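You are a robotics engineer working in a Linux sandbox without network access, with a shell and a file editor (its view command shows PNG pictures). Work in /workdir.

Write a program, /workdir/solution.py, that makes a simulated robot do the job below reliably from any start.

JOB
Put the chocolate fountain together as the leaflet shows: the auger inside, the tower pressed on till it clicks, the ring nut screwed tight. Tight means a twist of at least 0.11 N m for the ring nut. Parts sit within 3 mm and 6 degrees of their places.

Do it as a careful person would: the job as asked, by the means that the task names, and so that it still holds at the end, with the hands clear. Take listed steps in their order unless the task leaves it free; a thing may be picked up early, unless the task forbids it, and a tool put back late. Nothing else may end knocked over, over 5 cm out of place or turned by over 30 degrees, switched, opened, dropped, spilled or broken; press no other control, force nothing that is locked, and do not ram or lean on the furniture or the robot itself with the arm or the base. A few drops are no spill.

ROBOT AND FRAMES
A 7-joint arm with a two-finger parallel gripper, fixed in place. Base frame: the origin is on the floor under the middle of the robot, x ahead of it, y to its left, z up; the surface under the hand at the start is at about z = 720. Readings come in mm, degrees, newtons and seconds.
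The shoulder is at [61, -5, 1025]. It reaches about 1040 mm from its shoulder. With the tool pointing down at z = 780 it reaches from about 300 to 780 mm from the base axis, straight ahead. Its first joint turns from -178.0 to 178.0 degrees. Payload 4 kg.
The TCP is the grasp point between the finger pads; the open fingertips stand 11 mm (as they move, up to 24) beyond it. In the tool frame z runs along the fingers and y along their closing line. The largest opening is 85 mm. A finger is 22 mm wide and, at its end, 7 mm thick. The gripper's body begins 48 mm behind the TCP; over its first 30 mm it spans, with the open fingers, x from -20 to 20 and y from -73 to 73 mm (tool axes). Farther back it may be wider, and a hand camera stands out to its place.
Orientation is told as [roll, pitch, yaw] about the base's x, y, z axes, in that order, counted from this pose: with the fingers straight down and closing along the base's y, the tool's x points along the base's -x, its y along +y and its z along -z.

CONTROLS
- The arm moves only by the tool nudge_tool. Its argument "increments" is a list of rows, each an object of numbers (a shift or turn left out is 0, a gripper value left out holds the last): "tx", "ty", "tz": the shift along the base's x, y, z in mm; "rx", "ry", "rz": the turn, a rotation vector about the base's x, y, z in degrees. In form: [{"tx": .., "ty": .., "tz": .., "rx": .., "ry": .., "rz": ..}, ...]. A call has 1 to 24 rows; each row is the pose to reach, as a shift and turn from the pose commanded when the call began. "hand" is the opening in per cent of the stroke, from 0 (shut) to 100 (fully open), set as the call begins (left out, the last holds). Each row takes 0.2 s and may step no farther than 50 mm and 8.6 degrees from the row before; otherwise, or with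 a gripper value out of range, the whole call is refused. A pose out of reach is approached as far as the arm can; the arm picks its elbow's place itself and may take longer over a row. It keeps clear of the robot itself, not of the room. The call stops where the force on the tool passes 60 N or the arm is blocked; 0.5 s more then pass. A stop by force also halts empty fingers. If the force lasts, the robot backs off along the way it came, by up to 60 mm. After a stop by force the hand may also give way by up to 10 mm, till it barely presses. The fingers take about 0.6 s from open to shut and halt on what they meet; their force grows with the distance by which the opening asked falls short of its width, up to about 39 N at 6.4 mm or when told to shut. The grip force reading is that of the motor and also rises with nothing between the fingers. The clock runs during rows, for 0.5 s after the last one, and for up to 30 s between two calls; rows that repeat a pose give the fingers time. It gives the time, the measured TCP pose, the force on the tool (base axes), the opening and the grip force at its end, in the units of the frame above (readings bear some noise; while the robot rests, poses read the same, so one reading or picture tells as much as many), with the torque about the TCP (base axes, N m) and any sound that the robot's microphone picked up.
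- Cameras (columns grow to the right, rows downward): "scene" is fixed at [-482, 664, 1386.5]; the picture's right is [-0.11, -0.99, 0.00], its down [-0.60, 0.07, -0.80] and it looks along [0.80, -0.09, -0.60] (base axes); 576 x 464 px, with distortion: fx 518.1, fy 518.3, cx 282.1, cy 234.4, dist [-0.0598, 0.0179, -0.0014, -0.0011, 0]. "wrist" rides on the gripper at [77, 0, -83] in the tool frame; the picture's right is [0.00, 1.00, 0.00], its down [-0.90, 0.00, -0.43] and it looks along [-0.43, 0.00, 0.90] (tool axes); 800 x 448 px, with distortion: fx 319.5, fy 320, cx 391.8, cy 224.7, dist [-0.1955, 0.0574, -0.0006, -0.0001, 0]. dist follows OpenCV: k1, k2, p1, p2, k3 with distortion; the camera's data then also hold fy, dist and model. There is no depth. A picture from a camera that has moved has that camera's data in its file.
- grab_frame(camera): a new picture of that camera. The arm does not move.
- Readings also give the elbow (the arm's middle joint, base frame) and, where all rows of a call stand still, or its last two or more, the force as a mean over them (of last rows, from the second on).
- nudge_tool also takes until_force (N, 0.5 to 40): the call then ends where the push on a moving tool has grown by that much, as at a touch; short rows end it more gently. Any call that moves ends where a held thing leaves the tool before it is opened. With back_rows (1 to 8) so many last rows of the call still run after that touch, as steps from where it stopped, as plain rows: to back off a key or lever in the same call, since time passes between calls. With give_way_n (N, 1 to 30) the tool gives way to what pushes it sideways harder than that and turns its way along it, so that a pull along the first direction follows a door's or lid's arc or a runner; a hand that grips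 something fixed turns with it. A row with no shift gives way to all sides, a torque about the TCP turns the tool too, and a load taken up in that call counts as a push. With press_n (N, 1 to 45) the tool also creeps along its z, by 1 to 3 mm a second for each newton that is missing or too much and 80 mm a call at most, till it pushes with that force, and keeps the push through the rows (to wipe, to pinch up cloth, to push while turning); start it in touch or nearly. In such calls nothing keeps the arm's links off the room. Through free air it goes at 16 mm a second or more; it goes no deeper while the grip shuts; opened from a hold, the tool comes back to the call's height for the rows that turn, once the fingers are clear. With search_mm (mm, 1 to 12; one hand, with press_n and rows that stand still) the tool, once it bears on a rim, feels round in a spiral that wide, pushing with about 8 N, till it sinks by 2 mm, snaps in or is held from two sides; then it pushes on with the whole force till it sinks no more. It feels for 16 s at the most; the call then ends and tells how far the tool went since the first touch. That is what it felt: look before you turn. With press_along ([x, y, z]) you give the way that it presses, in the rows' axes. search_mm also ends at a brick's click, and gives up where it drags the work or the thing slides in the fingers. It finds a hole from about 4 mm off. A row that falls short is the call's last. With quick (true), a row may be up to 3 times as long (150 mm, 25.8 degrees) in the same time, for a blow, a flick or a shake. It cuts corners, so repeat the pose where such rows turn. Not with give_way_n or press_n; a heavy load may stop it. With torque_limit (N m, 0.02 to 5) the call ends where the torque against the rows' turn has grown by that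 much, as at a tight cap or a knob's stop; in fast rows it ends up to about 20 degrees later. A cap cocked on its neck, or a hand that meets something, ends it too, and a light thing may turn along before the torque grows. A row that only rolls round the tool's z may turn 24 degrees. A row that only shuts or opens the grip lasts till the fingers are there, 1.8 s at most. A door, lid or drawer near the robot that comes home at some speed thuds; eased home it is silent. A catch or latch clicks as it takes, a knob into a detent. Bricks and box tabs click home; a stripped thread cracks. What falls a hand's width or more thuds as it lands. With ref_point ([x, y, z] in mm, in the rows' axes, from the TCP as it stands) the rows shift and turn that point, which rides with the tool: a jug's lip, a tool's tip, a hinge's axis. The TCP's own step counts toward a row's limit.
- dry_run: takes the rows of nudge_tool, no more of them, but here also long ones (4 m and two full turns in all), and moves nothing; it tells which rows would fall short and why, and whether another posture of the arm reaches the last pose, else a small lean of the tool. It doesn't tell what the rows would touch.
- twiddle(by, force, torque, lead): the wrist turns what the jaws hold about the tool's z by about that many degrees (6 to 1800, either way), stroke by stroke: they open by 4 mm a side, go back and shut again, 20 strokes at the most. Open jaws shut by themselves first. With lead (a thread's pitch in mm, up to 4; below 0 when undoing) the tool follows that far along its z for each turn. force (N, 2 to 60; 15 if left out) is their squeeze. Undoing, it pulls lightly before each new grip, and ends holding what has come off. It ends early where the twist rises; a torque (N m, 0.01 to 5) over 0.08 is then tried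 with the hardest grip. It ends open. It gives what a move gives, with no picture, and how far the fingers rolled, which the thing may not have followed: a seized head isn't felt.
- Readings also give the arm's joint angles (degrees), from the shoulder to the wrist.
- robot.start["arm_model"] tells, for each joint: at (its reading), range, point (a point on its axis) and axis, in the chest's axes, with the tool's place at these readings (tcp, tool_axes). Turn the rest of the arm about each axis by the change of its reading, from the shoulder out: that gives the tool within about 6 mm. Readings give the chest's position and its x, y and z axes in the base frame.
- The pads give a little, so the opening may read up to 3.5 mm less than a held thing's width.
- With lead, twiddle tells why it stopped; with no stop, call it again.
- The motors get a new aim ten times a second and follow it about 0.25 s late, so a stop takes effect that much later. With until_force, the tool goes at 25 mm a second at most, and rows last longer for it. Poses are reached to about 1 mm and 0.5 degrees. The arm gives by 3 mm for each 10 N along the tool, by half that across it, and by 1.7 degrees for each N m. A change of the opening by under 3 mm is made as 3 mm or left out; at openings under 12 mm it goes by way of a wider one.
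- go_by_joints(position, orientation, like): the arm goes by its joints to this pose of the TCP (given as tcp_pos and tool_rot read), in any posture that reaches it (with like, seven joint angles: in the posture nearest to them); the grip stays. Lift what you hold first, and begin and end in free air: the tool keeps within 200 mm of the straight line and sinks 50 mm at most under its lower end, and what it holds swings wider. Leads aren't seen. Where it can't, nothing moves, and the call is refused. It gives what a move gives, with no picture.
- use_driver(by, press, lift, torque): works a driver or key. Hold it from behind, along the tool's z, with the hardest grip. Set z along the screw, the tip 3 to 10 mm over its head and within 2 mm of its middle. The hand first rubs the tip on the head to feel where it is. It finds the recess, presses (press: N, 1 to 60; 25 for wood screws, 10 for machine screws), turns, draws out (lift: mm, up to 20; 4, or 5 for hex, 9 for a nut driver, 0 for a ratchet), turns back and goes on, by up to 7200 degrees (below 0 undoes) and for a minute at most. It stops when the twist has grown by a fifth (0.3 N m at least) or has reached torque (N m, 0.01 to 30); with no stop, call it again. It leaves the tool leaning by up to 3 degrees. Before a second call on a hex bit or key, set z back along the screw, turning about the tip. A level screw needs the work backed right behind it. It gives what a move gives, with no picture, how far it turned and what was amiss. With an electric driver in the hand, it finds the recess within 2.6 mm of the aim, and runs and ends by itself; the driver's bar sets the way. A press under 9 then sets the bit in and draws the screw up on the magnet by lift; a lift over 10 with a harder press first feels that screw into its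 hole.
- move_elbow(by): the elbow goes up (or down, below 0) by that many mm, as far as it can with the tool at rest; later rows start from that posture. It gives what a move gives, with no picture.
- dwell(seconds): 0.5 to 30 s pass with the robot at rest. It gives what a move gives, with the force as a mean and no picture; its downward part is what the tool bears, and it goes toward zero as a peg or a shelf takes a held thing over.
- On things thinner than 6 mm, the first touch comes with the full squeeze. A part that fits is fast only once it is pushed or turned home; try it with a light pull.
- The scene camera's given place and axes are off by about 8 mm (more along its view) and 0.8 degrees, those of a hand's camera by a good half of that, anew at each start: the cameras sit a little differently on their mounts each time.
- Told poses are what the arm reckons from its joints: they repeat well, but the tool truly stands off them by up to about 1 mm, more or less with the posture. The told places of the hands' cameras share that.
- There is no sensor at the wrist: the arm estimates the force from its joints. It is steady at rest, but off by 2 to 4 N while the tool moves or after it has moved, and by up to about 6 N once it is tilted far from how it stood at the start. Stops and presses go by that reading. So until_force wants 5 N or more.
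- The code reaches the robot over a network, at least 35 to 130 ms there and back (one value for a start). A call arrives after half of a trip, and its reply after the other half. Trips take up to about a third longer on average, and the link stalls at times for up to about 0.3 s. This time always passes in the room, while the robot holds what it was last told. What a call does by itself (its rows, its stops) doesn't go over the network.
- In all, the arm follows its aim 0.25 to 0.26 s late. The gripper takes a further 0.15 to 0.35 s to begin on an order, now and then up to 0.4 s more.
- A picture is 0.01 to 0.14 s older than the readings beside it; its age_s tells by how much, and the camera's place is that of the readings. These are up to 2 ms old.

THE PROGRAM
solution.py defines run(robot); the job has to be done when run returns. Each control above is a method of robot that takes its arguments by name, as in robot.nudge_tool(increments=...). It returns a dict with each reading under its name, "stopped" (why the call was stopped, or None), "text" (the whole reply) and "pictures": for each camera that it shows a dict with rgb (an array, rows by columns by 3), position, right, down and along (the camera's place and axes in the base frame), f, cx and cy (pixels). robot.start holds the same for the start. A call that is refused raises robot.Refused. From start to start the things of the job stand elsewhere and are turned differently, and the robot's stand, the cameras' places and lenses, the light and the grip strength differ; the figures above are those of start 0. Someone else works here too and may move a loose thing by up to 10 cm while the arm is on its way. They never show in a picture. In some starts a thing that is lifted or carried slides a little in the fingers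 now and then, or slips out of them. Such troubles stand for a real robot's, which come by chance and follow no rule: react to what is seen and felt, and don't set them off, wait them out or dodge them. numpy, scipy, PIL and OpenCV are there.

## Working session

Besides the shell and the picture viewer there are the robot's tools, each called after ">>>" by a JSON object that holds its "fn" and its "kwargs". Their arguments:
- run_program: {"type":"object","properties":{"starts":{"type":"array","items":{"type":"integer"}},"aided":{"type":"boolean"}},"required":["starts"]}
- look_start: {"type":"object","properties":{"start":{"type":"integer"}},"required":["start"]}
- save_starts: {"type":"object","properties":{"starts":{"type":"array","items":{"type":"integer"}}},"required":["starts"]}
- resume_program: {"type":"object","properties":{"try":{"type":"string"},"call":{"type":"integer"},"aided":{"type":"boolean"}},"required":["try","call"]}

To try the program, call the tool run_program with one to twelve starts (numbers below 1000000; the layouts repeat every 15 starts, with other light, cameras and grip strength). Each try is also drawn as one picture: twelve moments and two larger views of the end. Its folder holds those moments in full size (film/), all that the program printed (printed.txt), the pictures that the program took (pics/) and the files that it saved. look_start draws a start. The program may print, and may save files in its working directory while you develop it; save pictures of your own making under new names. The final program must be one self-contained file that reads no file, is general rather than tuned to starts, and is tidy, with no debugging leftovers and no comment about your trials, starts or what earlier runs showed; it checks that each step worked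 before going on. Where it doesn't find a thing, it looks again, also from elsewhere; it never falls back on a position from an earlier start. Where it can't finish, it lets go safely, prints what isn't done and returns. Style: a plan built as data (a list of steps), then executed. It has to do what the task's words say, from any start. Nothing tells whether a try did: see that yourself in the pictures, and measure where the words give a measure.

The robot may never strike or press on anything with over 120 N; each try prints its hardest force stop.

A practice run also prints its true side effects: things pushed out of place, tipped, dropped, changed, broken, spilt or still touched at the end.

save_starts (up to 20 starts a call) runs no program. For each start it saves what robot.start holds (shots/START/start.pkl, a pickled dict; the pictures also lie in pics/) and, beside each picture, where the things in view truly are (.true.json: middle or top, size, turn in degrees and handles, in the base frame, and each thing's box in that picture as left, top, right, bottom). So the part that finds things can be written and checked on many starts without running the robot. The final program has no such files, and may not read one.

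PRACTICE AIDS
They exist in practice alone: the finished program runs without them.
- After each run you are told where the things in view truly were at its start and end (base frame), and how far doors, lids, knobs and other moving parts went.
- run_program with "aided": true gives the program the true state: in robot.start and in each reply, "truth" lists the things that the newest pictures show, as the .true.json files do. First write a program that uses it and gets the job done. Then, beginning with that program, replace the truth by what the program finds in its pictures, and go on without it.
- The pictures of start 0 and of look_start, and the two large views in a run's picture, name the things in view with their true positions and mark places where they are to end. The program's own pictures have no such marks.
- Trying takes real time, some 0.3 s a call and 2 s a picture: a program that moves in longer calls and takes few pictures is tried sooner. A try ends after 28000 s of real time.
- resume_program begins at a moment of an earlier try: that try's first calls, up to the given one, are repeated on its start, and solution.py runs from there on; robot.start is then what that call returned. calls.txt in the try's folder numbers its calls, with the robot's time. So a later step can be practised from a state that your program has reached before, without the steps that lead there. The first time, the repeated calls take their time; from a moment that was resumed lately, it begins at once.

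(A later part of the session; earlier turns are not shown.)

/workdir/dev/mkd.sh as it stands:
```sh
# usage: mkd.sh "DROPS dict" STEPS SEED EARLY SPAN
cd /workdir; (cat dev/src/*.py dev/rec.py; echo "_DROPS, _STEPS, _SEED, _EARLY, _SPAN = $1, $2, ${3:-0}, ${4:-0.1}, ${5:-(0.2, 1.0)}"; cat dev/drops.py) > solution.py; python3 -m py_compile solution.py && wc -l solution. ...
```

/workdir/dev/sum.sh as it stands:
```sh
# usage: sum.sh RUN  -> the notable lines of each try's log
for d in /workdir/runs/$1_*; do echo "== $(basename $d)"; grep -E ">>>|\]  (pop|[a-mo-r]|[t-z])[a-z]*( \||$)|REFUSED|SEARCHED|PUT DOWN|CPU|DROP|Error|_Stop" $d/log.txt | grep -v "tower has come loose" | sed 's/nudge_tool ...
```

>>> {"fn": "run_program", "kwargs": {"starts": [0,3,4,7,8,10,12,14], "aided": true}}

```text
start 0: the program ran to its end; ended at 491 s after 262 calls; force stops 0; side effects: none; picture: runs/086_start0/film.png
truly, at the start (base frame, mm): crown middle [2.0, 691.0, 731.0], turned 21.0 degrees; fountain bowl middle [177.0, 778.0, 745.0], turned -45.0 degrees; auger middle [460.0, 559.0, 787.0], turned -45.0 degrees; large tier middle [421.0, 392.0, 739.0], turned -45.0 degrees; medium tier middle [145.0, 626.0, 739.0], turned -45.0 degrees; small tier middle [265.0, 455.0, 739.0], turned 13.0 degrees; fountain tower middle [544.0, 439.0, 748.0], turned 160.0 degrees; ring nut middle [331.0, 328.0, 734.0], turned -134.0 degrees
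truly, at the end (base frame, mm): crown middle [2.0, 691.0, 731.0], turned 21.0 degrees; fountain bowl middle [322.0, 633.0, 797.0], turned -67.0 degrees; large tier middle [421.0, 392.0, 739.0], turned -45.0 degrees; medium tier middle [145.0, 626.0, 739.0], turned -45.0 degrees; small tier middle [265.0, 455.0, 739.0], turned 13.0 degrees; fountain tower middle [322.0, 633.0, 854.0], turned -120.0 degrees; ring nut middle [331.0, 328.0, 734.0], turned -134.0 degrees; fountain base middle [322.0, 633.0, 763.0], turned -45.0 degrees; chocolate fountain kit board middle [290.0, 601.0, 730.0], turned -45.0 degrees; chocolate fountain leaflet middle [437.0, 834.0, 853.0], turned -44.0 degrees
put the bowl on the base: the bowl is no longer where it was
stand the auger on the shaft: the auger has left the fingers
press the tower on over the auger: the tower has left the fingers
press the tower on over the auger: the tower has left the fingers
The fountain is put together.

start 3: the program ran to its end; ended at 551 s after 281 calls; force stops 0; side effects: none; picture: runs/086_start3/film.png
truly, at the start (base frame, mm): crown middle [-5.0, 730.0, 731.0], turned -94.0 degrees; fountain bowl middle [142.0, 813.0, 745.0], turned -45.0 degrees; auger middle [424.0, 594.0, 787.0], turned -45.0 degrees; large tier middle [445.0, 405.0, 739.0], turned -161.0 degrees; medium tier middle [110.0, 661.0, 739.0], turned -45.0 degrees; small tier middle [269.0, 452.0, 739.0], turned 110.0 degrees; fountain tower middle [507.0, 563.0, 748.0], turned -55.0 degrees; ring nut middle [385.0, 529.0, 737.0], turned 75.0 degrees; chocolate fountain kit board middle [255.0, 636.0, 730.0], turned -45.0 degrees; fountain base middle [287.0, 668.0, 763.0], turned -45.0 degrees
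truly, at the end (base frame, mm): crown middle [-5.0, 730.0, 731.0], turned -94.0 degrees; fountain bowl middle [286.0, 669.0, 797.0], turned -83.0 degrees; large tier middle [445.0, 405.0, 739.0], turned -161.0 degrees; medium tier middle [110.0, 661.0, 739.0], turned -45.0 degrees; small tier middle [269.0, 453.0, 739.0], turned 110.0 degrees; fountain tower middle [287.0, 668.0, 854.0], turned -120.0 degrees; ring nut middle [385.0, 529.0, 737.0], turned 75.0 degrees; fountain base middle [287.0, 668.0, 763.0], turned -45.0 degrees; chocolate fountain kit board middle [255.0, 636.0, 730.0], turned -45.0 degrees; chocolate fountain leaflet middle [516.0, 849.0, 853.0], turned -44.0 degrees
stand the auger on the shaft: the auger has left the fingers
press the tower on over the auger: the tower has left the fingers
press the tower on over the auger: the tower has left the fingers
The fountain is put together.

start 4: the program ran to its end; ended at 684 s after 244 calls; force stops 0; side effects: none; picture: runs/086_start4/film.png
truly, at the start (base frame, mm): crown middle [496.0, 509.0, 729.0], turned 110.0 degrees; fountain bowl middle [675.0, 375.0, 745.0], turned -90.0 degrees; auger middle [720.0, 20.0, 787.0], turned -89.0 degrees; large tier middle [526.0, -158.0, 738.0], turned -73.0 degrees; medium tier middle [545.0, 290.0, 739.0], turned -90.0 degrees; small tier middle [497.0, 129.0, 739.0], turned -67.0 degrees; fountain tower middle [768.0, 10.0, 747.0], turned 112.0 degrees; ring nut middle [735.0, -126.0, 737.0], turned 90.0 degrees; chocolate fountain kit board middle [630.0, 170.0, 730.0], turned -90.0 degrees; fountain base middle [675.0, 170.0, 763.0], turned -90.0 degrees
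truly, at the end (base frame, mm): crown middle [496.0, 509.0, 729.0], turned 110.0 degrees; fountain bowl middle [675.0, 170.0, 797.0], turned -123.0 degrees; auger middle [675.0, 170.0, 847.0], turned -73.0 degrees; large tier middle [526.0, -158.0, 738.0], turned -73.0 degrees; medium tier middle [545.0, 290.0, 739.0], turned -90.0 degrees; small tier middle [497.0, 129.0, 739.0], turned -67.0 degrees; fountain tower middle [1049.0, -131.0, 742.0], turned 4.0 degrees; ring nut middle [735.0, -126.0, 737.0], turned 90.0 degrees; pasta roller crank middle [169.0, -599.0, 882.0], turned to -0.0 degrees (shut 0.0, open 360.0)
truly, parts that move: pasta roller crank turns from 0 (shut) to 360 (open) degrees: -0 at the start, -0 to -0 on the way, -0 at the end
stand the auger on the shaft: the auger has left the fingers
press the tower on over the auger: the tower has left the fingers
press the tower on over the auger: the tower is not to be seen
Traceback (most recent call last):
  File "solution.py", line 2141, in run
    try: _run(_R)
         ~~~~^^^^
  File "solution.py", line 2072, in run
    if not carry_out(job, step):
           ~~~~~~~~~^^^^^^^^^^^
  File "solution.py", line 2060, in carry_out
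    step.action(job, *step.arguments)
    ~~~~~~~~~~~^^^^^^^^^^^^^^^^^^^^^^
  File "solution.py", line 1778, in mount
    self.fetch(name)
    ~~~~~~~~~~^^^^^^
  File "solution.py", line 1753, in fetch
    self.take_stock()
    ~~~~~~~~~~~~~~~^^
  File "solution.py", line 1430, in take_stock
    self.find_missing()
    ~~~~~~~~~~~~~~~~~^^
  File "solution.py", line 2177, in _find
    if _lost[0] > 1 and s.mounted: raise _Stop('lost ' + need)
                                   ^^^^^^^^^^^^^^^^^^^^^^^^^^^
<run_path>._Stop: lost tower

start 7: the program ran to its end; ended at 580 s after 305 calls; force stops 0; side effects: none; picture: runs/086_start7/film.png
truly, at the start (base frame, mm): crown middle [59.0, 618.0, 729.0], turned 78.0 degrees; fountain bowl middle [283.0, 672.0, 745.0], turned -45.0 degrees; auger middle [566.0, 453.0, 787.0], turned -45.0 degrees; large tier middle [554.0, 284.0, 739.0], turned -133.0 degrees; medium tier middle [251.0, 520.0, 739.0], turned -45.0 degrees; small tier middle [391.0, 353.0, 739.0], turned -35.0 degrees; fountain tower middle [656.0, 504.0, 742.0], turned 47.0 degrees; ring nut middle [313.0, 405.0, 737.0], turned -53.0 degrees
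truly, at the end (base frame, mm): fountain bowl middle [428.0, 527.0, 797.0], turned -69.0 degrees; large tier middle [554.0, 284.0, 739.0], turned -133.0 degrees; medium tier middle [251.0, 520.0, 739.0], turned -45.0 degrees; small tier middle [391.0, 353.0, 739.0], turned -35.0 degrees; fountain tower middle [428.0, 527.0, 854.0], turned 48.0 degrees; ring nut middle [313.0, 405.0, 737.0], turned -52.0 degrees; fountain base middle [428.0, 527.0, 763.0], turned -45.0 degrees; chocolate fountain kit board middle [396.0, 495.0, 730.0], turned -45.0 degrees; chocolate fountain leaflet middle [652.0, 705.0, 853.0], turned -43.0 degrees
stand the auger on the shaft: the auger has left the fingers
press the tower on over the auger: the tower has left the fingers
The fountain is put together.

start 8: the program ran to its end; ended at 570 s after 262 calls; force stops 0; side effects: none; picture: runs/086_start8/film.png
truly, at the start (base frame, mm): crown middle [372.0, 481.0, 729.0], turned -162.0 degrees; fountain bowl middle [616.0, 360.0, 745.0], turned -174.0 degrees; auger middle [620.0, 20.0, 787.0], turned -90.0 degrees; large tier middle [463.0, -101.0, 739.0], turned -177.0 degrees; medium tier middle [445.0, 290.0, 739.0], turned -90.0 degrees; small tier middle [402.0, 127.0, 739.0], turned 48.0 degrees; fountain tower middle [596.0, -62.0, 747.0], turned -56.0 degrees; ring nut middle [691.0, 12.0, 735.0], turned 159.0 degrees; fountain base middle [575.0, 170.0, 763.0], turned -90.0 degrees; chocolate fountain kit board middle [530.0, 170.0, 730.0], turned -90.0 degrees
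truly, at the end (base frame, mm): crown middle [372.0, 481.0, 729.0], turned -162.0 degrees; fountain bowl middle [575.0, 170.0, 797.0], turned 146.0 degrees; large tier middle [458.0, -102.0, 739.0], turned -178.0 degrees; medium tier middle [445.0, 290.0, 739.0], turned -90.0 degrees; small tier middle [402.0, 127.0, 739.0], turned 48.0 degrees; fountain tower middle [575.0, 170.0, 854.0], turned -39.0 degrees; ring nut middle [691.0, 12.0, 735.0], turned 159.0 degrees; fountain base middle [575.0, 170.0, 763.0], turned -90.0 degrees; chocolate fountain kit board middle [530.0, 170.0, 730.0], turned -90.0 degrees; chocolate fountain leaflet middle [881.0, 215.0, 853.0], turned -91.0 degrees
stand the auger on the shaft: the auger has left the fingers
press the tower on over the auger: the tower has left the fingers
The fountain is put together.

start 10: the program ran to its end; ended at 374 s after 209 calls; force stops 0; side effects: none; picture: runs/086_start10/film.png
truly, at the start (base frame, mm): crown middle [453.0, 503.0, 731.0], turned -62.0 degrees; fountain bowl middle [625.0, 425.0, 745.0], turned -90.0 degrees; auger middle [670.0, 70.0, 787.0], turned -90.0 degrees; large tier middle [479.0, -91.0, 738.0], turned -137.0 degrees; medium tier middle [495.0, 340.0, 739.0], turned -90.0 degrees; small tier middle [444.0, 150.0, 739.0], turned 121.0 degrees; fountain tower middle [676.0, 16.0, 748.0], turned 8.0 degrees; ring nut middle [744.0, 197.0, 734.0], turned -96.0 degrees
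truly, at the end (base frame, mm): crown middle [453.0, 503.0, 731.0], turned -62.0 degrees; fountain bowl middle [626.0, 220.0, 797.0], turned -123.0 degrees; large tier middle [479.0, -91.0, 738.0], turned -137.0 degrees; medium tier middle [495.0, 340.0, 739.0], turned -90.0 degrees; small tier middle [444.0, 150.0, 739.0], turned 121.0 degrees; fountain tower middle [625.0, 220.0, 854.0], turned 157.0 degrees; ring nut middle [744.0, 197.0, 734.0], turned -96.0 degrees; fountain base middle [625.0, 220.0, 763.0], turned -90.0 degrees; chocolate fountain kit board middle [580.0, 220.0, 730.0], turned -90.0 degrees; chocolate fountain leaflet middle [938.0, 254.0, 853.0], turned -80.0 degrees
stand the auger on the shaft: the auger has left the fingers
press the tower on over the auger: the tower has left the fingers
The fountain is put together.

start 12: the program ran to its end; ended at 421 s after 238 calls; force stops 0; side effects: none; picture: runs/086_start12/film.png
truly, at the start (base frame, mm): crown middle [467.0, 548.0, 731.0], turned -25.0 degrees; fountain bowl middle [675.0, 485.0, 745.0], turned -4.0 degrees; auger middle [670.0, 120.0, 787.0], turned -90.0 degrees; large tier middle [561.0, -46.0, 739.0], turned -151.0 degrees; medium tier middle [495.0, 390.0, 739.0], turned -90.0 degrees; small tier middle [471.0, 195.0, 739.0], turned -67.0 degrees; fountain tower middle [733.0, -28.0, 747.0], turned 49.0 degrees; ring nut middle [742.0, 250.0, 735.0], turned 119.0 degrees
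truly, at the end (base frame, mm): crown middle [467.0, 548.0, 731.0], turned -25.0 degrees; fountain bowl middle [626.0, 271.0, 797.0], turned 18.0 degrees; large tier middle [561.0, -46.0, 739.0], turned -151.0 degrees; medium tier middle [495.0, 390.0, 739.0], turned -90.0 degrees; small tier middle [471.0, 195.0, 739.0], turned -67.0 degrees; fountain tower middle [625.0, 270.0, 854.0], turned 175.0 degrees; fountain base middle [625.0, 270.0, 763.0], turned -90.0 degrees; chocolate fountain kit board middle [580.0, 270.0, 730.0], turned -90.0 degrees; chocolate fountain leaflet middle [932.0, 328.0, 853.0], turned -91.0 degrees
stand the auger on the shaft: the auger has left the fingers
press the tower on over the auger: the tower has left the fingers
The fountain is put together.

start 14: the program ran to its end; ended at 498 s after 243 calls; force stops 0; side effects: none; picture: runs/086_start14/film.png
truly, at the start (base frame, mm): crown middle [392.0, 543.0, 730.0], turned 112.0 degrees; fountain bowl middle [610.0, 418.0, 745.0], turned 8.0 degrees; auger middle [620.0, 70.0, 787.0], turned -90.0 degrees; large tier middle [435.0, -93.0, 738.0], turned 119.0 degrees; medium tier middle [445.0, 340.0, 739.0], turned -90.0 degrees; small tier middle [378.0, 217.0, 739.0], turned -14.0 degrees; fountain tower middle [753.0, -33.0, 742.0], turned 103.0 degrees; ring nut middle [696.0, 102.0, 734.0], turned -111.0 degrees; fountain base middle [575.0, 220.0, 763.0], turned -90.0 degrees; chocolate fountain kit board middle [530.0, 220.0, 730.0], turned -90.0 degrees
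truly, at the end (base frame, mm): crown middle [392.0, 544.0, 730.0], turned 112.0 degrees; fountain bowl middle [575.0, 221.0, 797.0], turned -31.0 degrees; large tier middle [434.0, -93.0, 738.0], turned 119.0 degrees; medium tier middle [445.0, 340.0, 739.0], turned -90.0 degrees; small tier middle [378.0, 217.0, 739.0], turned -14.0 degrees; fountain tower middle [575.0, 220.0, 854.0], turned -77.0 degrees; fountain base middle [575.0, 220.0, 763.0], turned -90.0 degrees; chocolate fountain kit board middle [530.0, 220.0, 730.0], turned -90.0 degrees; chocolate fountain leaflet middle [879.0, 159.0, 853.0], turned -80.0 degrees
stand the auger on the shaft: the auger has left the fingers
press the tower on over the auger: the tower has left the fingers
The fountain is put together.
```

```bash
cd /workdir && sh dev/sum.sh 086 16 | grep -v "left the fingers"; sh dev/mkd.sh "{'large tier':1,'small tier':1,'crown':1,'ring nut':1}" 15 12 0.35
```

```text
== 086_start0
[34 p9 98s] >>> the bowl is no longer where it was
[47 p13 115s] SEARCHED {'bowl': ([160.0, 754.0, 746.0], 0)}
[104 p22 191s] DROP auger [ 97.3 -48.5 110.8]
[119 p26 212s] SEARCHED {'auger': ([418.0, 586.0, 787.0], 0)}
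[176 p37 307s] SEARCHED {'tower': ([543.0, 436.0, 750.0], 94)}
[196 p39 367s] DROP tower [ 160.9 -135.    52.3]
[212 p43 394s] SEARCHED {'tower': ([482.0, 501.0, 800.0], 0)}
[262 p50 491s] >>> The fountain is put together.
[262 p50 491s] CPU 133 s
== 086_start10
[74 p16 155s] DROP auger [  45.7 -151.9  101.2]
[89 p20 175s] SEARCHED {'auger': ([671.0, 71.0, 787.0], 0)}
[133 p28 245s] DROP tower [ -35.5 -219.9  160.9]
[148 p32 265s] SEARCHED {'tower': ([658.0, 27.0, 749.0], 94)}
[209 p39 374s] >>> The fountain is put together.
[209 p39 374s] CPU 101 s
== 086_start12
[38 p9 100s] PUT DOWN ring nut [561.4  94.  758.7]
[105 p20 205s] DROP auger [  44.9 -151.7   98.4]
[120 p24 225s] SEARCHED {'auger': ([670.0, 120.0, 787.0], 0)}
[171 p32 303s] DROP tower [ 156.5 -241.3  108.7]
[186 p36 324s] SEARCHED {'tower': ([741.0, -29.0, 746.0], 90)}
[238 p43 421s] >>> The fountain is put together.
[238 p43 421s] CPU 133 s
== 086_start14
[76 p16 154s] DROP auger [ 12.6 -29.8 103.2]
[113 p26 269s] SEARCHED {'auger': ([587.0, 190.0, 842.0], 0)}
[162 p34 369s] DROP tower [ -19.  -177.2   78.3]
[179 p38 396s] SEARCHED {'tower': ([555.0, 42.0, 800.0], 0)}
[243 p45 498s] >>> The fountain is put together.
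[243 p45 498s] CPU 203 s
== 086_start3
[82 p16 156s] DROP auger [ 80.2 -39.2 108.1]
[97 p20 177s] SEARCHED {'auger': ([436.0, 661.0, 737.0], 91)}
[146 p28 279s] PUT DOWN tower [346.6 403.9 758. ]
[189 p37 362s] SEARCHED {'tower': ([323.0, 429.0, 748.0], 95)}
[207 p39 423s] DROP tower [ 160.5 -132.7   92.4]
[223 p43 450s] SEARCHED {'tower': ([448.0, 537.0, 798.0], 0)}
[281 p50 550s] >>> The fountain is put together.
[281 p50 550s] CPU 168 s
== 086_start4
[75 p16 151s] DROP auger [  39.2 -120.2  121. ]
[90 p20 170s] SEARCHED {'auger': ([714.0, 52.0, 787.0], 0)}
[135 p28 248s] DROP tower [  92.3 -229.6   27.2]
[189 p44 467s] SEARCHED {'tower': False}
[193 p45 478s] >>> the tower is not to be seen
[244 p61 684s] SEARCHED {'tower': False}
[244 p61 684s] >>> Traceback (most recent call last):
    if _lost[0] > 1 and s.mounted: raise _Stop('lost ' + need)
<run_path>._Stop: lost tower
[244 p61 684s] CPU 526 s
== 086_start7
[82 p16 158s] DROP auger [140.6 -74.3  74.1]
[97 p20 180s] SEARCHED {'auger': ([624.0, 411.0, 737.0], 90)}
[111 p22 230s] PUT DOWN auger [127.3 558.4 769.4]
[137 p28 288s] SEARCHED {'auger': ([163.0, 605.0, 738.0], 90)}
[235 p43 450s] DROP tower [286.  -68.7 110.9]
[250 p47 475s] SEARCHED {'tower': ([663.0, 521.0, 743.0], 94)}
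[305 p54 579s] >>> The fountain is put together.
[305 p54 579s] CPU 178 s
== 086_start8
[72 p16 150s] DROP auger [ 27.6 -73.7 107.8]
[116 p28 306s] SEARCHED {'auger': ([551.0, 162.0, 796.0], 88)}
[129 p30 337s] PUT DOWN auger [570.2  -7.3 816.5]
[190 p41 448s] DROP tower [ -48.8 -258.6  139.6]
[205 p45 469s] SEARCHED {'tower': ([591.0, -65.0, 748.0], 94)}
[262 p52 570s] >>> The fountain is put together.
[262 p52 570s] CPU 240 s
2179 solution.py
```

>>> {"fn": "run_program", "kwargs": {"starts": [1,6,9,11,13,5], "aided": true}}

```text
start 1: the program ran to its end; ended at 1505 s after 810 calls; force stops 0; side effects: none; picture: runs/087_start1/film.png
truly, at the start (base frame, mm): crown middle [440.0, 479.0, 731.0], turned 151.0 degrees; fountain bowl middle [625.0, 425.0, 745.0], turned -90.0 degrees; auger middle [670.0, 70.0, 787.0], turned -90.0 degrees; large tier middle [468.0, -52.0, 739.0], turned -83.0 degrees; medium tier middle [495.0, 340.0, 739.0], turned -90.0 degrees; small tier middle [451.0, 143.0, 739.0], turned -25.0 degrees; fountain tower middle [677.0, -75.0, 748.0], turned 3.0 degrees; ring nut middle [738.0, 179.0, 735.0], turned -97.0 degrees; fountain base middle [625.0, 220.0, 763.0], turned -90.0 degrees; chocolate fountain kit board middle [580.0, 220.0, 730.0], turned -90.0 degrees
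truly, at the end (base frame, mm): crown middle [625.0, 221.0, 912.0], turned -116.0 degrees; fountain bowl middle [625.0, 221.0, 797.0], turned -122.0 degrees; auger middle [625.0, 220.0, 847.0], turned -80.0 degrees; large tier middle [625.0, 220.0, 834.0], turned -21.0 degrees; medium tier middle [626.0, 221.0, 860.0], turned -131.0 degrees; small tier middle [625.0, 220.0, 886.0], turned -20.0 degrees; fountain tower middle [625.0, 220.0, 854.0], turned -164.0 degrees; ring nut middle [625.0, 220.0, 921.0], turned 26.0 degrees; fountain base middle [625.0, 220.0, 763.0], turned -90.0 degrees; chocolate fountain kit board middle [580.0, 220.0, 730.0], turned -90.0 degrees
slide the large tier down the tower: the large tier has left the fingers
slide the small tier down the tower: the small tier has left the fingers
put the crown on: the crown has left the fingers
put the crown on: the crown does not sit right
put the crown on: the crown is no longer where it was
put the crown on: the crown is no longer where it was
set the ring nut on its thread: the ring nut has left the fingers
The fountain is put together.

start 6: the program ran to its end; ended at 1214 s after 681 calls; force stops 0; side effects: none; picture: runs/087_start6/film.png
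truly, at the start (base frame, mm): crown middle [17.0, 585.0, 731.0], turned 138.0 degrees; fountain bowl middle [177.0, 636.0, 745.0], turned -45.0 degrees; auger middle [460.0, 417.0, 787.0], turned -45.0 degrees; large tier middle [397.0, 282.0, 739.0], turned -175.0 degrees; medium tier middle [145.0, 484.0, 739.0], turned -45.0 degrees; small tier middle [212.0, 356.0, 739.0], turned -114.0 degrees; fountain tower middle [607.0, 214.0, 742.0], turned -142.0 degrees; ring nut middle [623.0, 331.0, 735.0], turned 146.0 degrees
truly, at the end (base frame, mm): crown middle [321.0, 491.0, 912.0], turned 153.0 degrees; fountain bowl middle [322.0, 492.0, 797.0], turned -79.0 degrees; auger middle [322.0, 492.0, 847.0], turned -30.0 degrees; large tier middle [322.0, 492.0, 834.0], turned -87.0 degrees; medium tier middle [321.0, 491.0, 860.0], turned -18.0 degrees; small tier middle [322.0, 492.0, 886.0], turned -102.0 degrees; fountain tower middle [322.0, 492.0, 854.0], turned -135.0 degrees; ring nut middle [322.0, 492.0, 921.0], turned -136.0 degrees; fountain base middle [322.0, 492.0, 763.0], turned -45.0 degrees; chocolate fountain kit board middle [290.0, 460.0, 730.0], turned -45.0 degrees
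slide the large tier down the tower: the large tier has left the fingers
slide the large tier down the tower: the arm was stopped: the arm was blocked (hand on something outside); the commanded pose is now the measured one
slide the small tier down the tower: the small tier has left the fingers
put the crown on: the crown has left the fingers
set the ring nut on its thread: the ring nut has left the fingers
screw the ring nut tight: the tower has come loose
The fountain is put together.

start 9: the program ran to its end; ended at 1622 s after 938 calls; force stops 0; side effects: none; picture: runs/087_start9/film.png
truly, at the start (base frame, mm): crown middle [86.0, 605.0, 731.0], turned 155.0 degrees; fountain bowl middle [248.0, 636.0, 745.0], turned -45.0 degrees; auger middle [530.0, 417.0, 787.0], turned -45.0 degrees; large tier middle [475.0, 204.0, 739.0], turned 12.0 degrees; medium tier middle [216.0, 484.0, 739.0], turned -45.0 degrees; small tier middle [371.0, 322.0, 739.0], turned -45.0 degrees; fountain tower middle [630.0, 376.0, 748.0], turned -54.0 degrees; ring nut middle [239.0, 375.0, 737.0], turned -68.0 degrees; fountain base middle [393.0, 491.0, 763.0], turned -45.0 degrees; chocolate fountain kit board middle [361.0, 460.0, 730.0], turned -45.0 degrees
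truly, at the end (base frame, mm): crown middle [393.0, 492.0, 912.0], turned -78.0 degrees; fountain bowl middle [392.0, 492.0, 797.0], turned -79.0 degrees; auger middle [393.0, 492.0, 847.0], turned -35.0 degrees; large tier middle [393.0, 492.0, 834.0], turned -70.0 degrees; medium tier middle [393.0, 492.0, 860.0], turned -130.0 degrees; small tier middle [394.0, 492.0, 886.0], turned -48.0 degrees; fountain tower middle [392.0, 492.0, 854.0], turned 72.0 degrees; ring nut middle [392.0, 492.0, 921.0], turned -17.0 degrees; fountain base middle [392.0, 492.0, 763.0], turned -45.0 degrees; chocolate fountain kit board middle [361.0, 460.0, 730.0], turned -45.0 degrees
slide the large tier down the tower: the large tier has left the fingers
slide the small tier down the tower: the small tier has left the fingers
put the crown on: the crown has left the fingers
set the ring nut on its thread: the ring nut has left the fingers
screw the ring nut tight: the ring nut is not at the fingers
screw the ring nut tight: the ring nut is not at the fingers
screw the ring nut tight: the ring nut is not at the fingers
screw the ring nut tight: the ring nut is not at the fingers
screw the ring nut tight: the ring nut is not at the fingers
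screw the ring nut tight: the ring nut is not at the fingers
screw the ring nut tight: the ring nut is not at the fingers
screw the ring nut tight: the ring nut is not at the fingers
screw the ring nut tight: the ring nut is not at the fingers
screw the ring nut tight: the ring nut is not at the fingers
screw the ring nut tight: the ring nut is not at the fingers
screw the ring nut tight: the ring nut is not at the fingers
screw the ring nut tight: the ring nut is not at the fingers
screw the ring nut tight: the ring nut is not at the fingers
Not done: screw the ring nut tight; check the fountain with the hand clear.

start 11: the program ran to its end; ended at 5032 s after 2787 calls; force stops 0; side effects: none; picture: runs/087_start11/film.png
truly, at the start (base frame, mm): crown middle [11.0, 728.0, 725.0], turned 15.0 degrees; fountain bowl middle [212.0, 672.0, 745.0], turned -45.0 degrees; auger middle [495.0, 452.0, 787.0], turned -45.0 degrees; large tier middle [444.0, 249.0, 739.0], turned 63.0 degrees; medium tier middle [180.0, 520.0, 739.0], turned -45.0 degrees; small tier middle [336.0, 357.0, 739.0], turned -45.0 degrees; fountain tower middle [546.0, 481.0, 748.0], turned 75.0 degrees; ring nut middle [492.0, 555.0, 735.0], turned 172.0 degrees
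truly, at the end (base frame, mm): crown middle [357.0, 527.0, 912.0], turned -175.0 degrees; fountain bowl middle [357.0, 528.0, 797.0], turned -41.0 degrees; auger middle [357.0, 527.0, 847.0], turned -36.0 degrees; large tier middle [358.0, 527.0, 833.0], turned -140.0 degrees; medium tier middle [357.0, 527.0, 859.0], turned 109.0 degrees; small tier middle [357.0, 527.0, 885.0], turned 104.0 degrees; fountain tower middle [357.0, 527.0, 854.0], turned -85.0 degrees; ring nut middle [357.0, 526.0, 921.0], turned 64.0 degrees; fountain base middle [357.0, 527.0, 763.0], turned -46.0 degrees; chocolate fountain kit board middle [325.0, 495.0, 730.0], turned -45.0 degrees
slide the large tier down the tower: the large tier has left the fingers
slide the small tier down the tower: the small tier has left the fingers
put the crown on: the crown has left the fingers
set the ring nut on its thread: the ring nut has left the fingers
set the ring nut on its thread: the ring nut does not sit right
set the ring nut on its thread: the ring nut does not sit right
screw the ring nut tight: the ring nut is not tight yet
screw the ring nut tight: the ring nut is not tight yet
screw the ring nut tight: the tower has come loose
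screw the ring nut tight: the tower has come loose
screw the ring nut tight: the ring nut is not tight yet
screw the ring nut tight: the tower has come loose
screw the ring nut tight: the tower has come loose
screw the ring nut tight: the ring nut is not tight yet
screw the ring nut tight: the tower has come loose
screw the ring nut tight: the tower has come loose
screw the ring nut tight: the tower has come loose
screw the ring nut tight: the tower has come loose
screw the ring nut tight: the ring nut is not tight yet
screw the ring nut tight: the tower has come loose
Not done: screw the ring nut tight; check the fountain with the hand clear.

start 13: the program ran to its end; ended at 1590 s after 779 calls; force stops 0; side effects: none; picture: runs/087_start13/film.png
truly, at the start (base frame, mm): crown middle [99.0, 591.0, 731.0], turned 114.0 degrees; fountain bowl middle [283.0, 672.0, 745.0], turned -45.0 degrees; auger middle [566.0, 452.0, 787.0], turned -45.0 degrees; large tier middle [494.0, 255.0, 739.0], turned -134.0 degrees; medium tier middle [251.0, 520.0, 739.0], turned -45.0 degrees; small tier middle [337.0, 376.0, 739.0], turned -38.0 degrees; fountain tower middle [606.0, 334.0, 748.0], turned 98.0 degrees; ring nut middle [673.0, 391.0, 737.0], turned 168.0 degrees
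truly, at the end (base frame, mm): crown middle [383.0, 552.0, 795.0], turned 41.0 degrees; fountain bowl middle [428.0, 527.0, 797.0], turned -69.0 degrees; auger middle [428.0, 527.0, 847.0], turned -30.0 degrees; large tier middle [428.0, 527.0, 834.0], turned -7.0 degrees; medium tier middle [428.0, 526.0, 860.0], turned -85.0 degrees; small tier middle [429.0, 527.0, 886.0], turned -40.0 degrees; fountain tower middle [428.0, 527.0, 854.0], turned -116.0 degrees; ring nut middle [673.0, 391.0, 737.0], turned 168.0 degrees; fountain base middle [428.0, 527.0, 763.0], turned -45.0 degrees; chocolate fountain kit board middle [396.0, 495.0, 730.0], turned -45.0 degrees; chocolate fountain leaflet middle [673.0, 668.0, 853.0], turned -57.0 degrees
slide the large tier down the tower: the large tier has left the fingers
slide the small tier down the tower: the small tier has left the fingers
put the crown on: the crown has left the fingers
put the crown on: the crown is no longer where it was
put the crown on: the crown is no longer where it was
put the crown on: the fingers did not shut on the crown as planned
put the crown on: the hand can't get at the crown
put the crown on: the crown is no longer where it was
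put the crown on: the crown is not to be seen
Not done: put the crown on; make sure that the tower is still clicked; set the ring nut on its thread; run the ring nut down; screw the ring nut tight; check the fountain with the hand clear.

start 5: the program ran to its end; ended at 1072 s after 616 calls; force stops 0; side effects: none; picture: runs/087_start5/film.png
truly, at the start (base frame, mm): crown middle [436.0, 473.0, 731.0], turned -171.0 degrees; fountain bowl middle [621.0, 379.0, 745.0], turned -13.0 degrees; auger middle [620.0, 20.0, 787.0], turned -90.0 degrees; large tier middle [408.0, -83.0, 739.0], turned -85.0 degrees; medium tier middle [445.0, 290.0, 739.0], turned -90.0 degrees; small tier middle [436.0, 97.0, 739.0], turned -21.0 degrees; fountain tower middle [556.0, -118.0, 748.0], turned 9.0 degrees; ring nut middle [590.0, -30.0, 737.0], turned 169.0 degrees; fountain base middle [575.0, 170.0, 763.0], turned -90.0 degrees; chocolate fountain kit board middle [530.0, 170.0, 730.0], turned -90.0 degrees
truly, at the end (base frame, mm): crown middle [575.0, 171.0, 912.0], turned 142.0 degrees; fountain bowl middle [575.0, 171.0, 797.0], turned -56.0 degrees; auger middle [575.0, 171.0, 847.0], turned -70.0 degrees; large tier middle [575.0, 171.0, 833.0], turned -85.0 degrees; medium tier middle [575.0, 171.0, 859.0], turned -57.0 degrees; small tier middle [574.0, 171.0, 885.0], turned 43.0 degrees; fountain tower middle [575.0, 171.0, 854.0], turned -66.0 degrees; ring nut middle [575.0, 171.0, 921.0], turned 153.0 degrees; fountain base middle [575.0, 171.0, 763.0], turned -90.0 degrees; chocolate fountain kit board middle [530.0, 170.0, 730.0], turned -90.0 degrees
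slide the large tier down the tower: the large tier has left the fingers
slide the medium tier down the tower: the medium tier has left the fingers
slide the small tier down the tower: the small tier has left the fingers
put the crown on: the crown has left the fingers
set the ring nut on its thread: the ring nut has left the fingers
The fountain is put together.
```

```bash
cd /workdir && f=runs/087_start9/log.txt; n=$(grep -n "SEAT ring nut" $f | tail -1 | cut -d: -f1); sed -n "$((n-6)),$((n+32))p" $f | cut -c1-210
```

```text
[442 p79 747s]   grip [ 0.3 -1.2 -1. ] 1.8deg sup 0.71 at [-250.8   74.9   34.4] tilt 1.6 ERR [-0.9 -0.2  0.5] tilt 2/180
[442 p79 747s]   gap 38.4
[448 p80 756s]   grip [-0.5  0.4 -0.3] 0.3deg sup 0.65 at [ -0.   -0.7 217.9] tilt 0.2 ERR [-0.9 -0.3  0.6] tilt 0/178
[451 p80 760s]   lower [ -0.1   0.2 217.9] -> [  0.1  -0.5 204.4] F [-0.7 -1.2 -1.1]
[453 p81 761s]   grip [-0.2 -0.   0.3] 0.8deg sup 0.63 at [  0.2  -0.3 204.7] tilt 1.0 ERR [-1.1 -0.   0.4] tilt 1/178
[456 p81 766s]   lower [ -0.2  -0.3 204.9] -> [  0.5   0.5 191.5] F [0.  0.2 1.4]
[460 p82 770s]   SEAT ring nut ('[ 0.7  0.1 -0.6] 1.3deg', '0.50') ERR [-0.4  0.8  6.9] tilt 1/180 ERR [-1.   0.5  1.5] tilt 0/0
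[472 p83 795s] nudge_tool heard pop |  [393.0, 491.1, 956.7] [1.1, -1.0, 6.0] 30.4 
[482 p84 816s] nudge_tool heard None | stopped in row 7: TOUCH [392.4, 492.1, 940.2] [0.3, 0.6, 0.9] 46.0 
[484 p84 820s] nudge_tool heard snap |  [393.3, 493.3, 939.0] [-2.0, -2.3, 22.8] 44.0 
[487 p84 825s] nudge_tool heard None | stopped in row 2: the held thing left the tool [392.4, 492.7, 938.9] [-0.2, -0.6, 0.2] 46.0 
[511 p85 860s] nudge_tool heard pop |  [393.8, 490.5, 956.1] [1.5, -1.5, 3.1] 32.0 
[521 p86 881s] nudge_tool heard None | stopped in row 8: TOUCH [392.2, 492.4, 939.9] [1.0, -1.3, 0.7] 46.0 
[523 p86 886s] nudge_tool heard snap |  [392.0, 493.6, 938.7] [-2.6, -0.3, 22.5] 44.0 
[540 p87 914s] nudge_tool heard pop |  [393.9, 492.0, 955.8] [1.7, 0.7, 5.9] 30.0 
[551 p88 940s] nudge_tool heard None | stopped in row 8: TOUCH [392.2, 492.3, 940.1] [0.8, -0.4, 0.3] 46.0 
[553 p88 944s] nudge_tool heard snap |  [392.2, 494.1, 938.6] [-1.9, -2.3, 22.0] 45.2 
[569 p89 971s] nudge_tool heard pop |  [392.9, 490.8, 955.7] [0.1, -1.1, 3.2] 31.2 
[581 p90 998s] nudge_tool heard None | stopped in row 8: TOUCH [393.0, 491.8, 940.1] [-0.4, -0.1, 1.1] 46.0 
[583 p90 1002s] nudge_tool heard snap |  [393.1, 492.8, 938.9] [-1.2, -2.1, 21.8] 44.0 
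[607 p91 1040s] nudge_tool heard pop |  [392.8, 491.9, 957.7] [2.2, -1.9, 4.3] 30.4 
[618 p92 1062s] nudge_tool heard None | stopped in row 8: TOUCH [392.5, 492.3, 940.0] [1.4, -0.9, 1.1] 46.0 
[620 p92 1066s] nudge_tool heard snap |  [392.6, 493.6, 938.4] [-2.3, -1.7, 21.3] 44.8 
[637 p93 1094s] nudge_tool heard pop |  [393.1, 493.4, 957.6] [1.4, 0.4, 5.8] 30.0 
[649 p94 1120s] nudge_tool heard None | stopped in row 8: TOUCH [392.2, 492.4, 940.2] [0.5, -0.4, 0.6] 45.6 
[651 p94 1124s] nudge_tool heard snap |  [392.6, 493.9, 938.6] [-0.7, -2.3, 21.8] 44.8 
[667 p95 1152s] nudge_tool heard pop |  [392.8, 492.5, 955.5] [1.9, 0.0, 5.3] 30.8 
[678 p96 1178s] nudge_tool heard None | stopped in row 8: TOUCH [392.2, 491.6, 940.1] [0.3, 0.3, 0.7] 46.8 
[680 p96 1182s] nudge_tool heard snap |  [391.9, 493.6, 936.1] [-0.8, -2.4, 21.0] 53.2 
[683 p96 1188s] nudge_tool heard None | stopped in row 2: the held thing left the tool [391.0, 492.5, 939.1] [1.1, -0.8, -0.4] 46.0 
[697 p97 1212s] nudge_tool heard pop |  [391.8, 491.8, 955.4] [1.9, -2.0, 3.3] 32.0 
[713 p98 1242s] nudge_tool heard None | stopped in row 7: TOUCH [392.1, 492.1, 940.1] [0.4, -1.1, 0.9] 46.0 
[715 p98 1246s] nudge_tool heard snap |  [392.2, 493.3, 938.7] [-1.6, -2.7, 18.5] 44.8 
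[731 p99 1273s] nudge_tool heard pop |  [392.8, 493.1, 955.3] [0.6, 0.7, 5.0] 30.4 
[743 p100 1300s] nudge_tool heard snap |  [392.6, 493.6, 938.5] [0.4, -0.7, 11.2] 47.2 
[759 p102 1321s] >>> screw the ring nut tight: the ring nut is not at the fingers
[776 p104 1346s] >>> screw the ring nut tight: the ring nut is not at the fingers
[791 p106 1369s] >>> screw the ring nut tight: the ring nut is not at the fingers
[803 p108 1391s] >>> screw the ring nut tight: the ring nut is not at the fingers
```

```bash
cd /workdir && f=runs/087_start11/log.txt; grep -n "SEAT ring nut\|DROP" $f | cut -c1-200; n=$(grep -n "SEAT ring nut" $f | tail -1 | cut -d: -f1); sed -n "$((n)),\$p" $f | grep -v "nut at" | cut -c1-200 | head -60; sed -n "$((n)),\$p" $f | grep "nut at" | head -8 | cut -c1-200
```

```text
44:[178 p30 306s] DROP large tier [  60.7 -112.9  227.5]
73:[306 p54 568s] DROP small tier [  53.8 -143.    43.4]
91:[375 p66 681s] DROP crown [-157.8   77.6  103.4]
110:[445 p78 782s] DROP ring nut [ 89.3 -55.3 162.5]
123:[491 p87 849s]   SEAT ring nut ('[-2.3 -2.9 -0.1] 12.4deg', '0.49') ERR [-1.2 -1.5  6.6] tilt 12/180 ERR [-0.4 -0.4  0.9] tilt 0/0
134:[526 p93 894s]   SEAT ring nut ('[0.3 0.4 0.7] 4.6deg', '0.46') ERR [-0.9 -0.5  7.7] tilt 5/180 ERR [-0.5 -0.3  1. ] tilt 0/0
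145:[559 p99 937s]   SEAT ring nut ('[ 0.4 -0.1 -0.9] 0.6deg', '0.63') ERR [-1.1 -0.7  5.9] tilt 1/180 ERR [-0.6 -0.6  0.8] tilt 0/0
[559 p99 937s]   SEAT ring nut ('[ 0.4 -0.1 -0.9] 0.6deg', '0.63') ERR [-1.1 -0.7  5.9] tilt 1/180 ERR [-0.6 -0.6  0.8] tilt 0/0
[575 p100 966s] nudge_tool heard pop |  [357.7, 525.9, 957.6] [0.7, -1.6, 4.6] 31.1 
[588 p101 989s] nudge_tool heard None | stopped in row 8: TOUCH [357.0, 526.5, 940.2] [-3.2, -1.2, 0.3] 46.4 
[590 p101 994s] nudge_tool heard snap |  [357.5, 527.4, 938.8] [-0.9, -2.4, 25.3] 44.8 
[606 p102 1021s] nudge_tool heard pop |  [356.3, 526.8, 951.9] [0.6, -2.3, -1.1] 30.1 
[622 p103 1051s] nudge_tool heard None | stopped in row 8: TOUCH [356.7, 526.7, 940.1] [-0.2, -0.4, 1.2] 46.1 
[624 p103 1055s] nudge_tool heard snap |  [357.1, 527.9, 939.4] [-1.8, -2.4, 22.3] 42.5 
[627 p103 1060s] nudge_tool heard None | stopped in row 2: the held thing left the tool [356.6, 527.0, 939.1] [-1.1, -0.9, -0.2] 45.5 
[648 p104 1090s] nudge_tool heard pop |  [358.0, 527.8, 955.7] [1.1, 1.0, 5.8] 30.1 
[663 p105 1118s] nudge_tool heard None | stopped in row 8: TOUCH [357.0, 527.2, 940.0] [0.8, -1.3, -0.7] 45.5 
[665 p105 1123s] nudge_tool heard snap |  [358.0, 529.2, 939.0] [-2.7, -5.9, 23.3] 42.5 
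[684 p106 1153s] nudge_tool heard pop |  [358.6, 527.4, 955.4] [1.6, -0.7, 3.7] 30.1 
[700 p107 1183s] nudge_tool heard None | stopped in row 8: TOUCH [357.5, 526.4, 940.2] [0.0, -1.9, -0.8] 45.5 
[702 p107 1187s] nudge_tool heard snap |  [358.4, 527.6, 938.7] [-1.9, -4.0, 21.0] 43.6 
[723 p108 1219s] nudge_tool heard pop |  [357.7, 528.1, 956.5] [0.8, 0.1, 5.4] 30.4 
[739 p109 1248s] nudge_tool heard None | stopped in row 8: TOUCH [356.6, 526.6, 940.2] [-0.1, -0.7, -0.7] 46.1 
[741 p109 1252s] nudge_tool heard snap |  [356.9, 528.4, 938.8] [-2.1, -4.1, 23.4] 43.9 
[745 p109 1257s] nudge_tool heard None | stopped in row 1: the held thing left the tool [356.1, 526.8, 939.1] [-1.0, -1.7, 0.5] 46.1 
[762 p110 1283s] nudge_tool heard pop |  [357.3, 527.6, 955.4] [0.9, -1.8, 4.2] 30.4 
[773 p111 1309s] nudge_tool heard None | stopped in row 8: TOUCH [356.8, 527.4, 940.1] [-0.3, -2.0, 0.9] 46.4 
[775 p111 1312s] nudge_tool heard snap |  [357.8, 528.2, 938.9] [-2.9, -5.2, 24.9] 44.5 
[791 p112 1340s] nudge_tool heard pop |  [357.4, 527.1, 956.6] [-0.7, -2.9, 3.6] 31.1 
[802 p113 1365s] nudge_tool heard None | stopped in row 6: TOUCH [356.0, 526.3, 940.3] [-2.2, -1.2, 0.9] 46.4 
[804 p113 1370s] nudge_tool heard snap |  [356.2, 528.6, 939.1] [-3.8, -3.3, 23.1] 43.6 
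[828 p114 1405s] nudge_tool heard pop |  [357.3, 526.9, 953.8] [-0.9, -2.3, 2.2] 32.4 
[842 p115 1434s] nudge_tool heard None | stopped in row 8: TOUCH [356.7, 527.4, 940.0] [-1.7, -0.9, -1.6] 46.1 
[843 p115 1436s] nudge_tool heard snap |  [357.3, 528.4, 939.3] [-2.3, -0.6, 9.4] 42.8 
[861 p116 1464s] nudge_tool heard pop |  [357.4, 527.2, 954.1] [0.2, -2.2, 2.5] 31.7 
[873 p117 1491s] nudge_tool heard None | stopped in row 8: TOUCH [356.4, 525.8, 940.0] [-1.0, -1.7, 1.3] 46.1 
[875 p117 1495s] nudge_tool heard snap |  [357.2, 527.7, 938.9] [-3.4, -4.1, 24.4] 43.2 
[899 p120 1530s]   NUT h 185.3 [  0.7  -0.8 185.3] tool [ 0.2 -0.2 17. ] J7 -1 ERR [ 1.1 -0.5  2.5] tilt 0/180
[902 p120 1554s] twiddle heard None |  [356.8, 526.7, 944.8] [-0.2, -1.5, -0.7] 58.0 300.0
[916 p122 1576s]   NUT h 183.5 [ -0.6  -0.6 183.5] tool [ 0.9  0.7 17. ] J7 -4 ERR [-1.2 -0.4  0.7] tilt 0/180
[919 p122 1586s] twiddle heard None |  [355.3, 526.2, 942.6] [-1.6, -1.6, -1.0] 58.0 60.0
[933 p124 1606s]   NUT h 183.3 [ -0.2  -1.  183.3] tool [ 0.4 -0.4 17.8] J7 -5 ERR [-0.8 -0.7  0.6] tilt 0/180
[936 p124 1616s] twiddle heard None |  [356.2, 526.8, 943.6] [0.6, -0.9, -1.3] 58.0 60.0
[950 p126 1636s]   NUT h 183.3 [  0.   -1.1 183.3] tool [-0.2 -1.  16.7] J7 -4 ERR [-0.6 -0.8  0.6] tilt 0/180
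[953 p126 1646s] twiddle heard None |  [356.9, 526.7, 942.4] [-0.8, -1.5, -0.8] 58.0 60.0
[963 p128 1663s]   NUT h 183.5 [  0.9  -1.1 183.5] tool [ 0.1 -0.  17.2] J7 -4 ERR [-0.7 -0.9  0.8] tilt 0/180
[966 p128 1672s] twiddle heard None |  [357.1, 526.9, 942.5] [-0.3, -2.3, -0.7] 58.0 60.0
[976 p130 1690s]   NUT h 183.3 [  0.9  -1.  183.3] tool [ 0.2  0.1 16.8] J7 -4 ERR [-0.7 -0.7  0.6] tilt 0/180
[979 p130 1699s] twiddle heard None |  [356.6, 526.7, 942.3] [-0.6, -0.1, -0.3] 58.0 60.0
[989 p132 1716s]   NUT h 183.2 [ -0.3  -0.9 183.2] tool [ 0.2  0.2 17.4] J7 -4 ERR [-0.9 -0.7  0.5] tilt 0/180
[992 p132 1726s] twiddle heard None |  [356.9, 527.1, 943.0] [-0.8, -0.4, -2.5] 58.0 60.0
[1006 p134 1746s]   NUT h 183.4 [  0.4  -0.9 183.4] tool [-0.5  0.4 18. ] J7 -4 ERR [-1.2 -0.6  0.6] tilt 0/180
[1009 p134 1764s] twiddle heard None |  [357.2, 527.4, 943.3] [-1.2, -2.0, -1.0] 58.3 60.0
[1023 p136 1784s]   NUT h 183.4 [ -0.2  -0.4 183.4] tool [ 0.6 -0.  17.4] J7 -4 ERR [-0.8 -0.1  0.7] tilt 0/180
[1026 p136 1793s] twiddle heard None |  [355.8, 526.5, 943.0] [-0.1, -1.4, -0.5] 58.3 60.0
[1040 p138 1814s]   NUT h 183.2 [  0.1  -1.  183.2] tool [-0.  -0.  16.4] J7 -5 ERR [-0.5 -0.8  0.5] tilt 0/180
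[1043 p138 1823s] twiddle heard None |  [356.3, 525.9, 942.4] [-1.1, -1.7, -0.5] 58.0 60.0
[1044 p138 1825s] >>> screw the ring nut tight: the ring nut is not tight yet
[1070 p141 1862s]   NUT h 183.7 [ -0.4  -1.3 183.7] tool [-0.3  0.3 17.3] J7 -1 ERR [-0.9 -0.9  0.7] tilt 0/180
[1073 p141 1872s] twiddle heard None |  [356.3, 526.4, 942.8] [-1.0, -1.5, -0.1] 58.0 72.0
[1087 p143 1892s]   NUT h 183.7 [ -0.6  -0.8 183.7] tool [-0.1  0.  17.4] J7 -3 ERR [-1.1 -0.5  0.7] tilt 0/180
[1090 p143 1902s] twiddle heard None |  [356.0, 526.6, 942.8] [-0.3, -2.2, -0.7] 59.9 72.0
[1102 p145 1921s]   NUT h 183.7 [ -0.6  -1.1 183.7] tool [ 0.2  0.  16.9] J7 -4 ERR [-1.2 -0.7  0.7] tilt 0/180
[1105 p145 1931s] twiddle heard None |  [355.5, 526.7, 942.5] [0.1, -1.3, -2.5] 58.3 67.0
[1119 p147 1952s]   NUT h 183.5 [ -0.6  -0.  183.5] tool [-0.4 -0.3 17.3] J7 -4 ERR [-1.1  0.3  0.5] tilt 0/180
[1122 p147 1961s] twiddle heard None |  [356.2, 527.3, 942.8] [-0.7, -0.5, -1.4] 58.0 60.0
[1134 p149 1980s]   NUT h 183.5 [ -1.2  -0.8 183.5] tool [ 0.3 -0.1 17.4] J7 -4 ERR [-0.7 -0.4  0.5] tilt 0/180
[891 p119 1518s]   nut at [  2.1  -1.4 187.1] lean 0.4 J [ 68.2  45.1  17.3  58.1 -12.2  78.1 -77.7] ERR [ 2.5 -1.1  4.3] tilt 0/180
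[895 p120 1525s]   nut at [ -0.8  -0.2 183.4] lean 0.2 J [ 51.8  46.6 -20.5  56.9  15.2  78.6  76.1] ERR [-0.4  0.   0.7] tilt 0/180
[906 p121 1562s]   nut at [ -1.2  -0.7 183.5] lean 0.1 J [ 64.7  45.    9.5  57.4  -6.9  78.  -80.9] ERR [-1.8 -0.4  0.7] tilt 0/180
[910 p122 1569s]   nut at [ -0.   -0.6 183.5] lean 0.1 J [ 48.8  48.1 -28.3  56.1  20.8  80.2  73.2] ERR [-0.6 -0.4  0.8] tilt 0/180
[923 p123 1592s]   nut at [ -0.6  -1.  183.3] lean 0.4 J [ 64.5  44.5   8.9  58.2  -6.4  77.3 -81.2] ERR [-1.2 -0.8  0.5] tilt 0/180
[927 p124 1599s]   nut at [  0.2  -1.  183.4] lean 0.2 J [ 48.7  48.  -28.8  56.4  21.5  80.1  73. ] ERR [-0.4 -0.7  0.7] tilt 0/180
[940 p125 1622s]   nut at [ -0.5  -1.1 183.3] lean 0.1 J [ 64.2  44.9   8.4  57.4  -6.1  78.  -81.4] ERR [-1.1 -0.9  0.5] tilt 0/180
[944 p126 1629s]   nut at [  0.6  -1.1 183.4] lean 0.2 J [ 48.4  48.1 -29.2  56.4  21.4  80.2  72.8] ERR [-0.  -0.8  0.6] tilt 0/180
```

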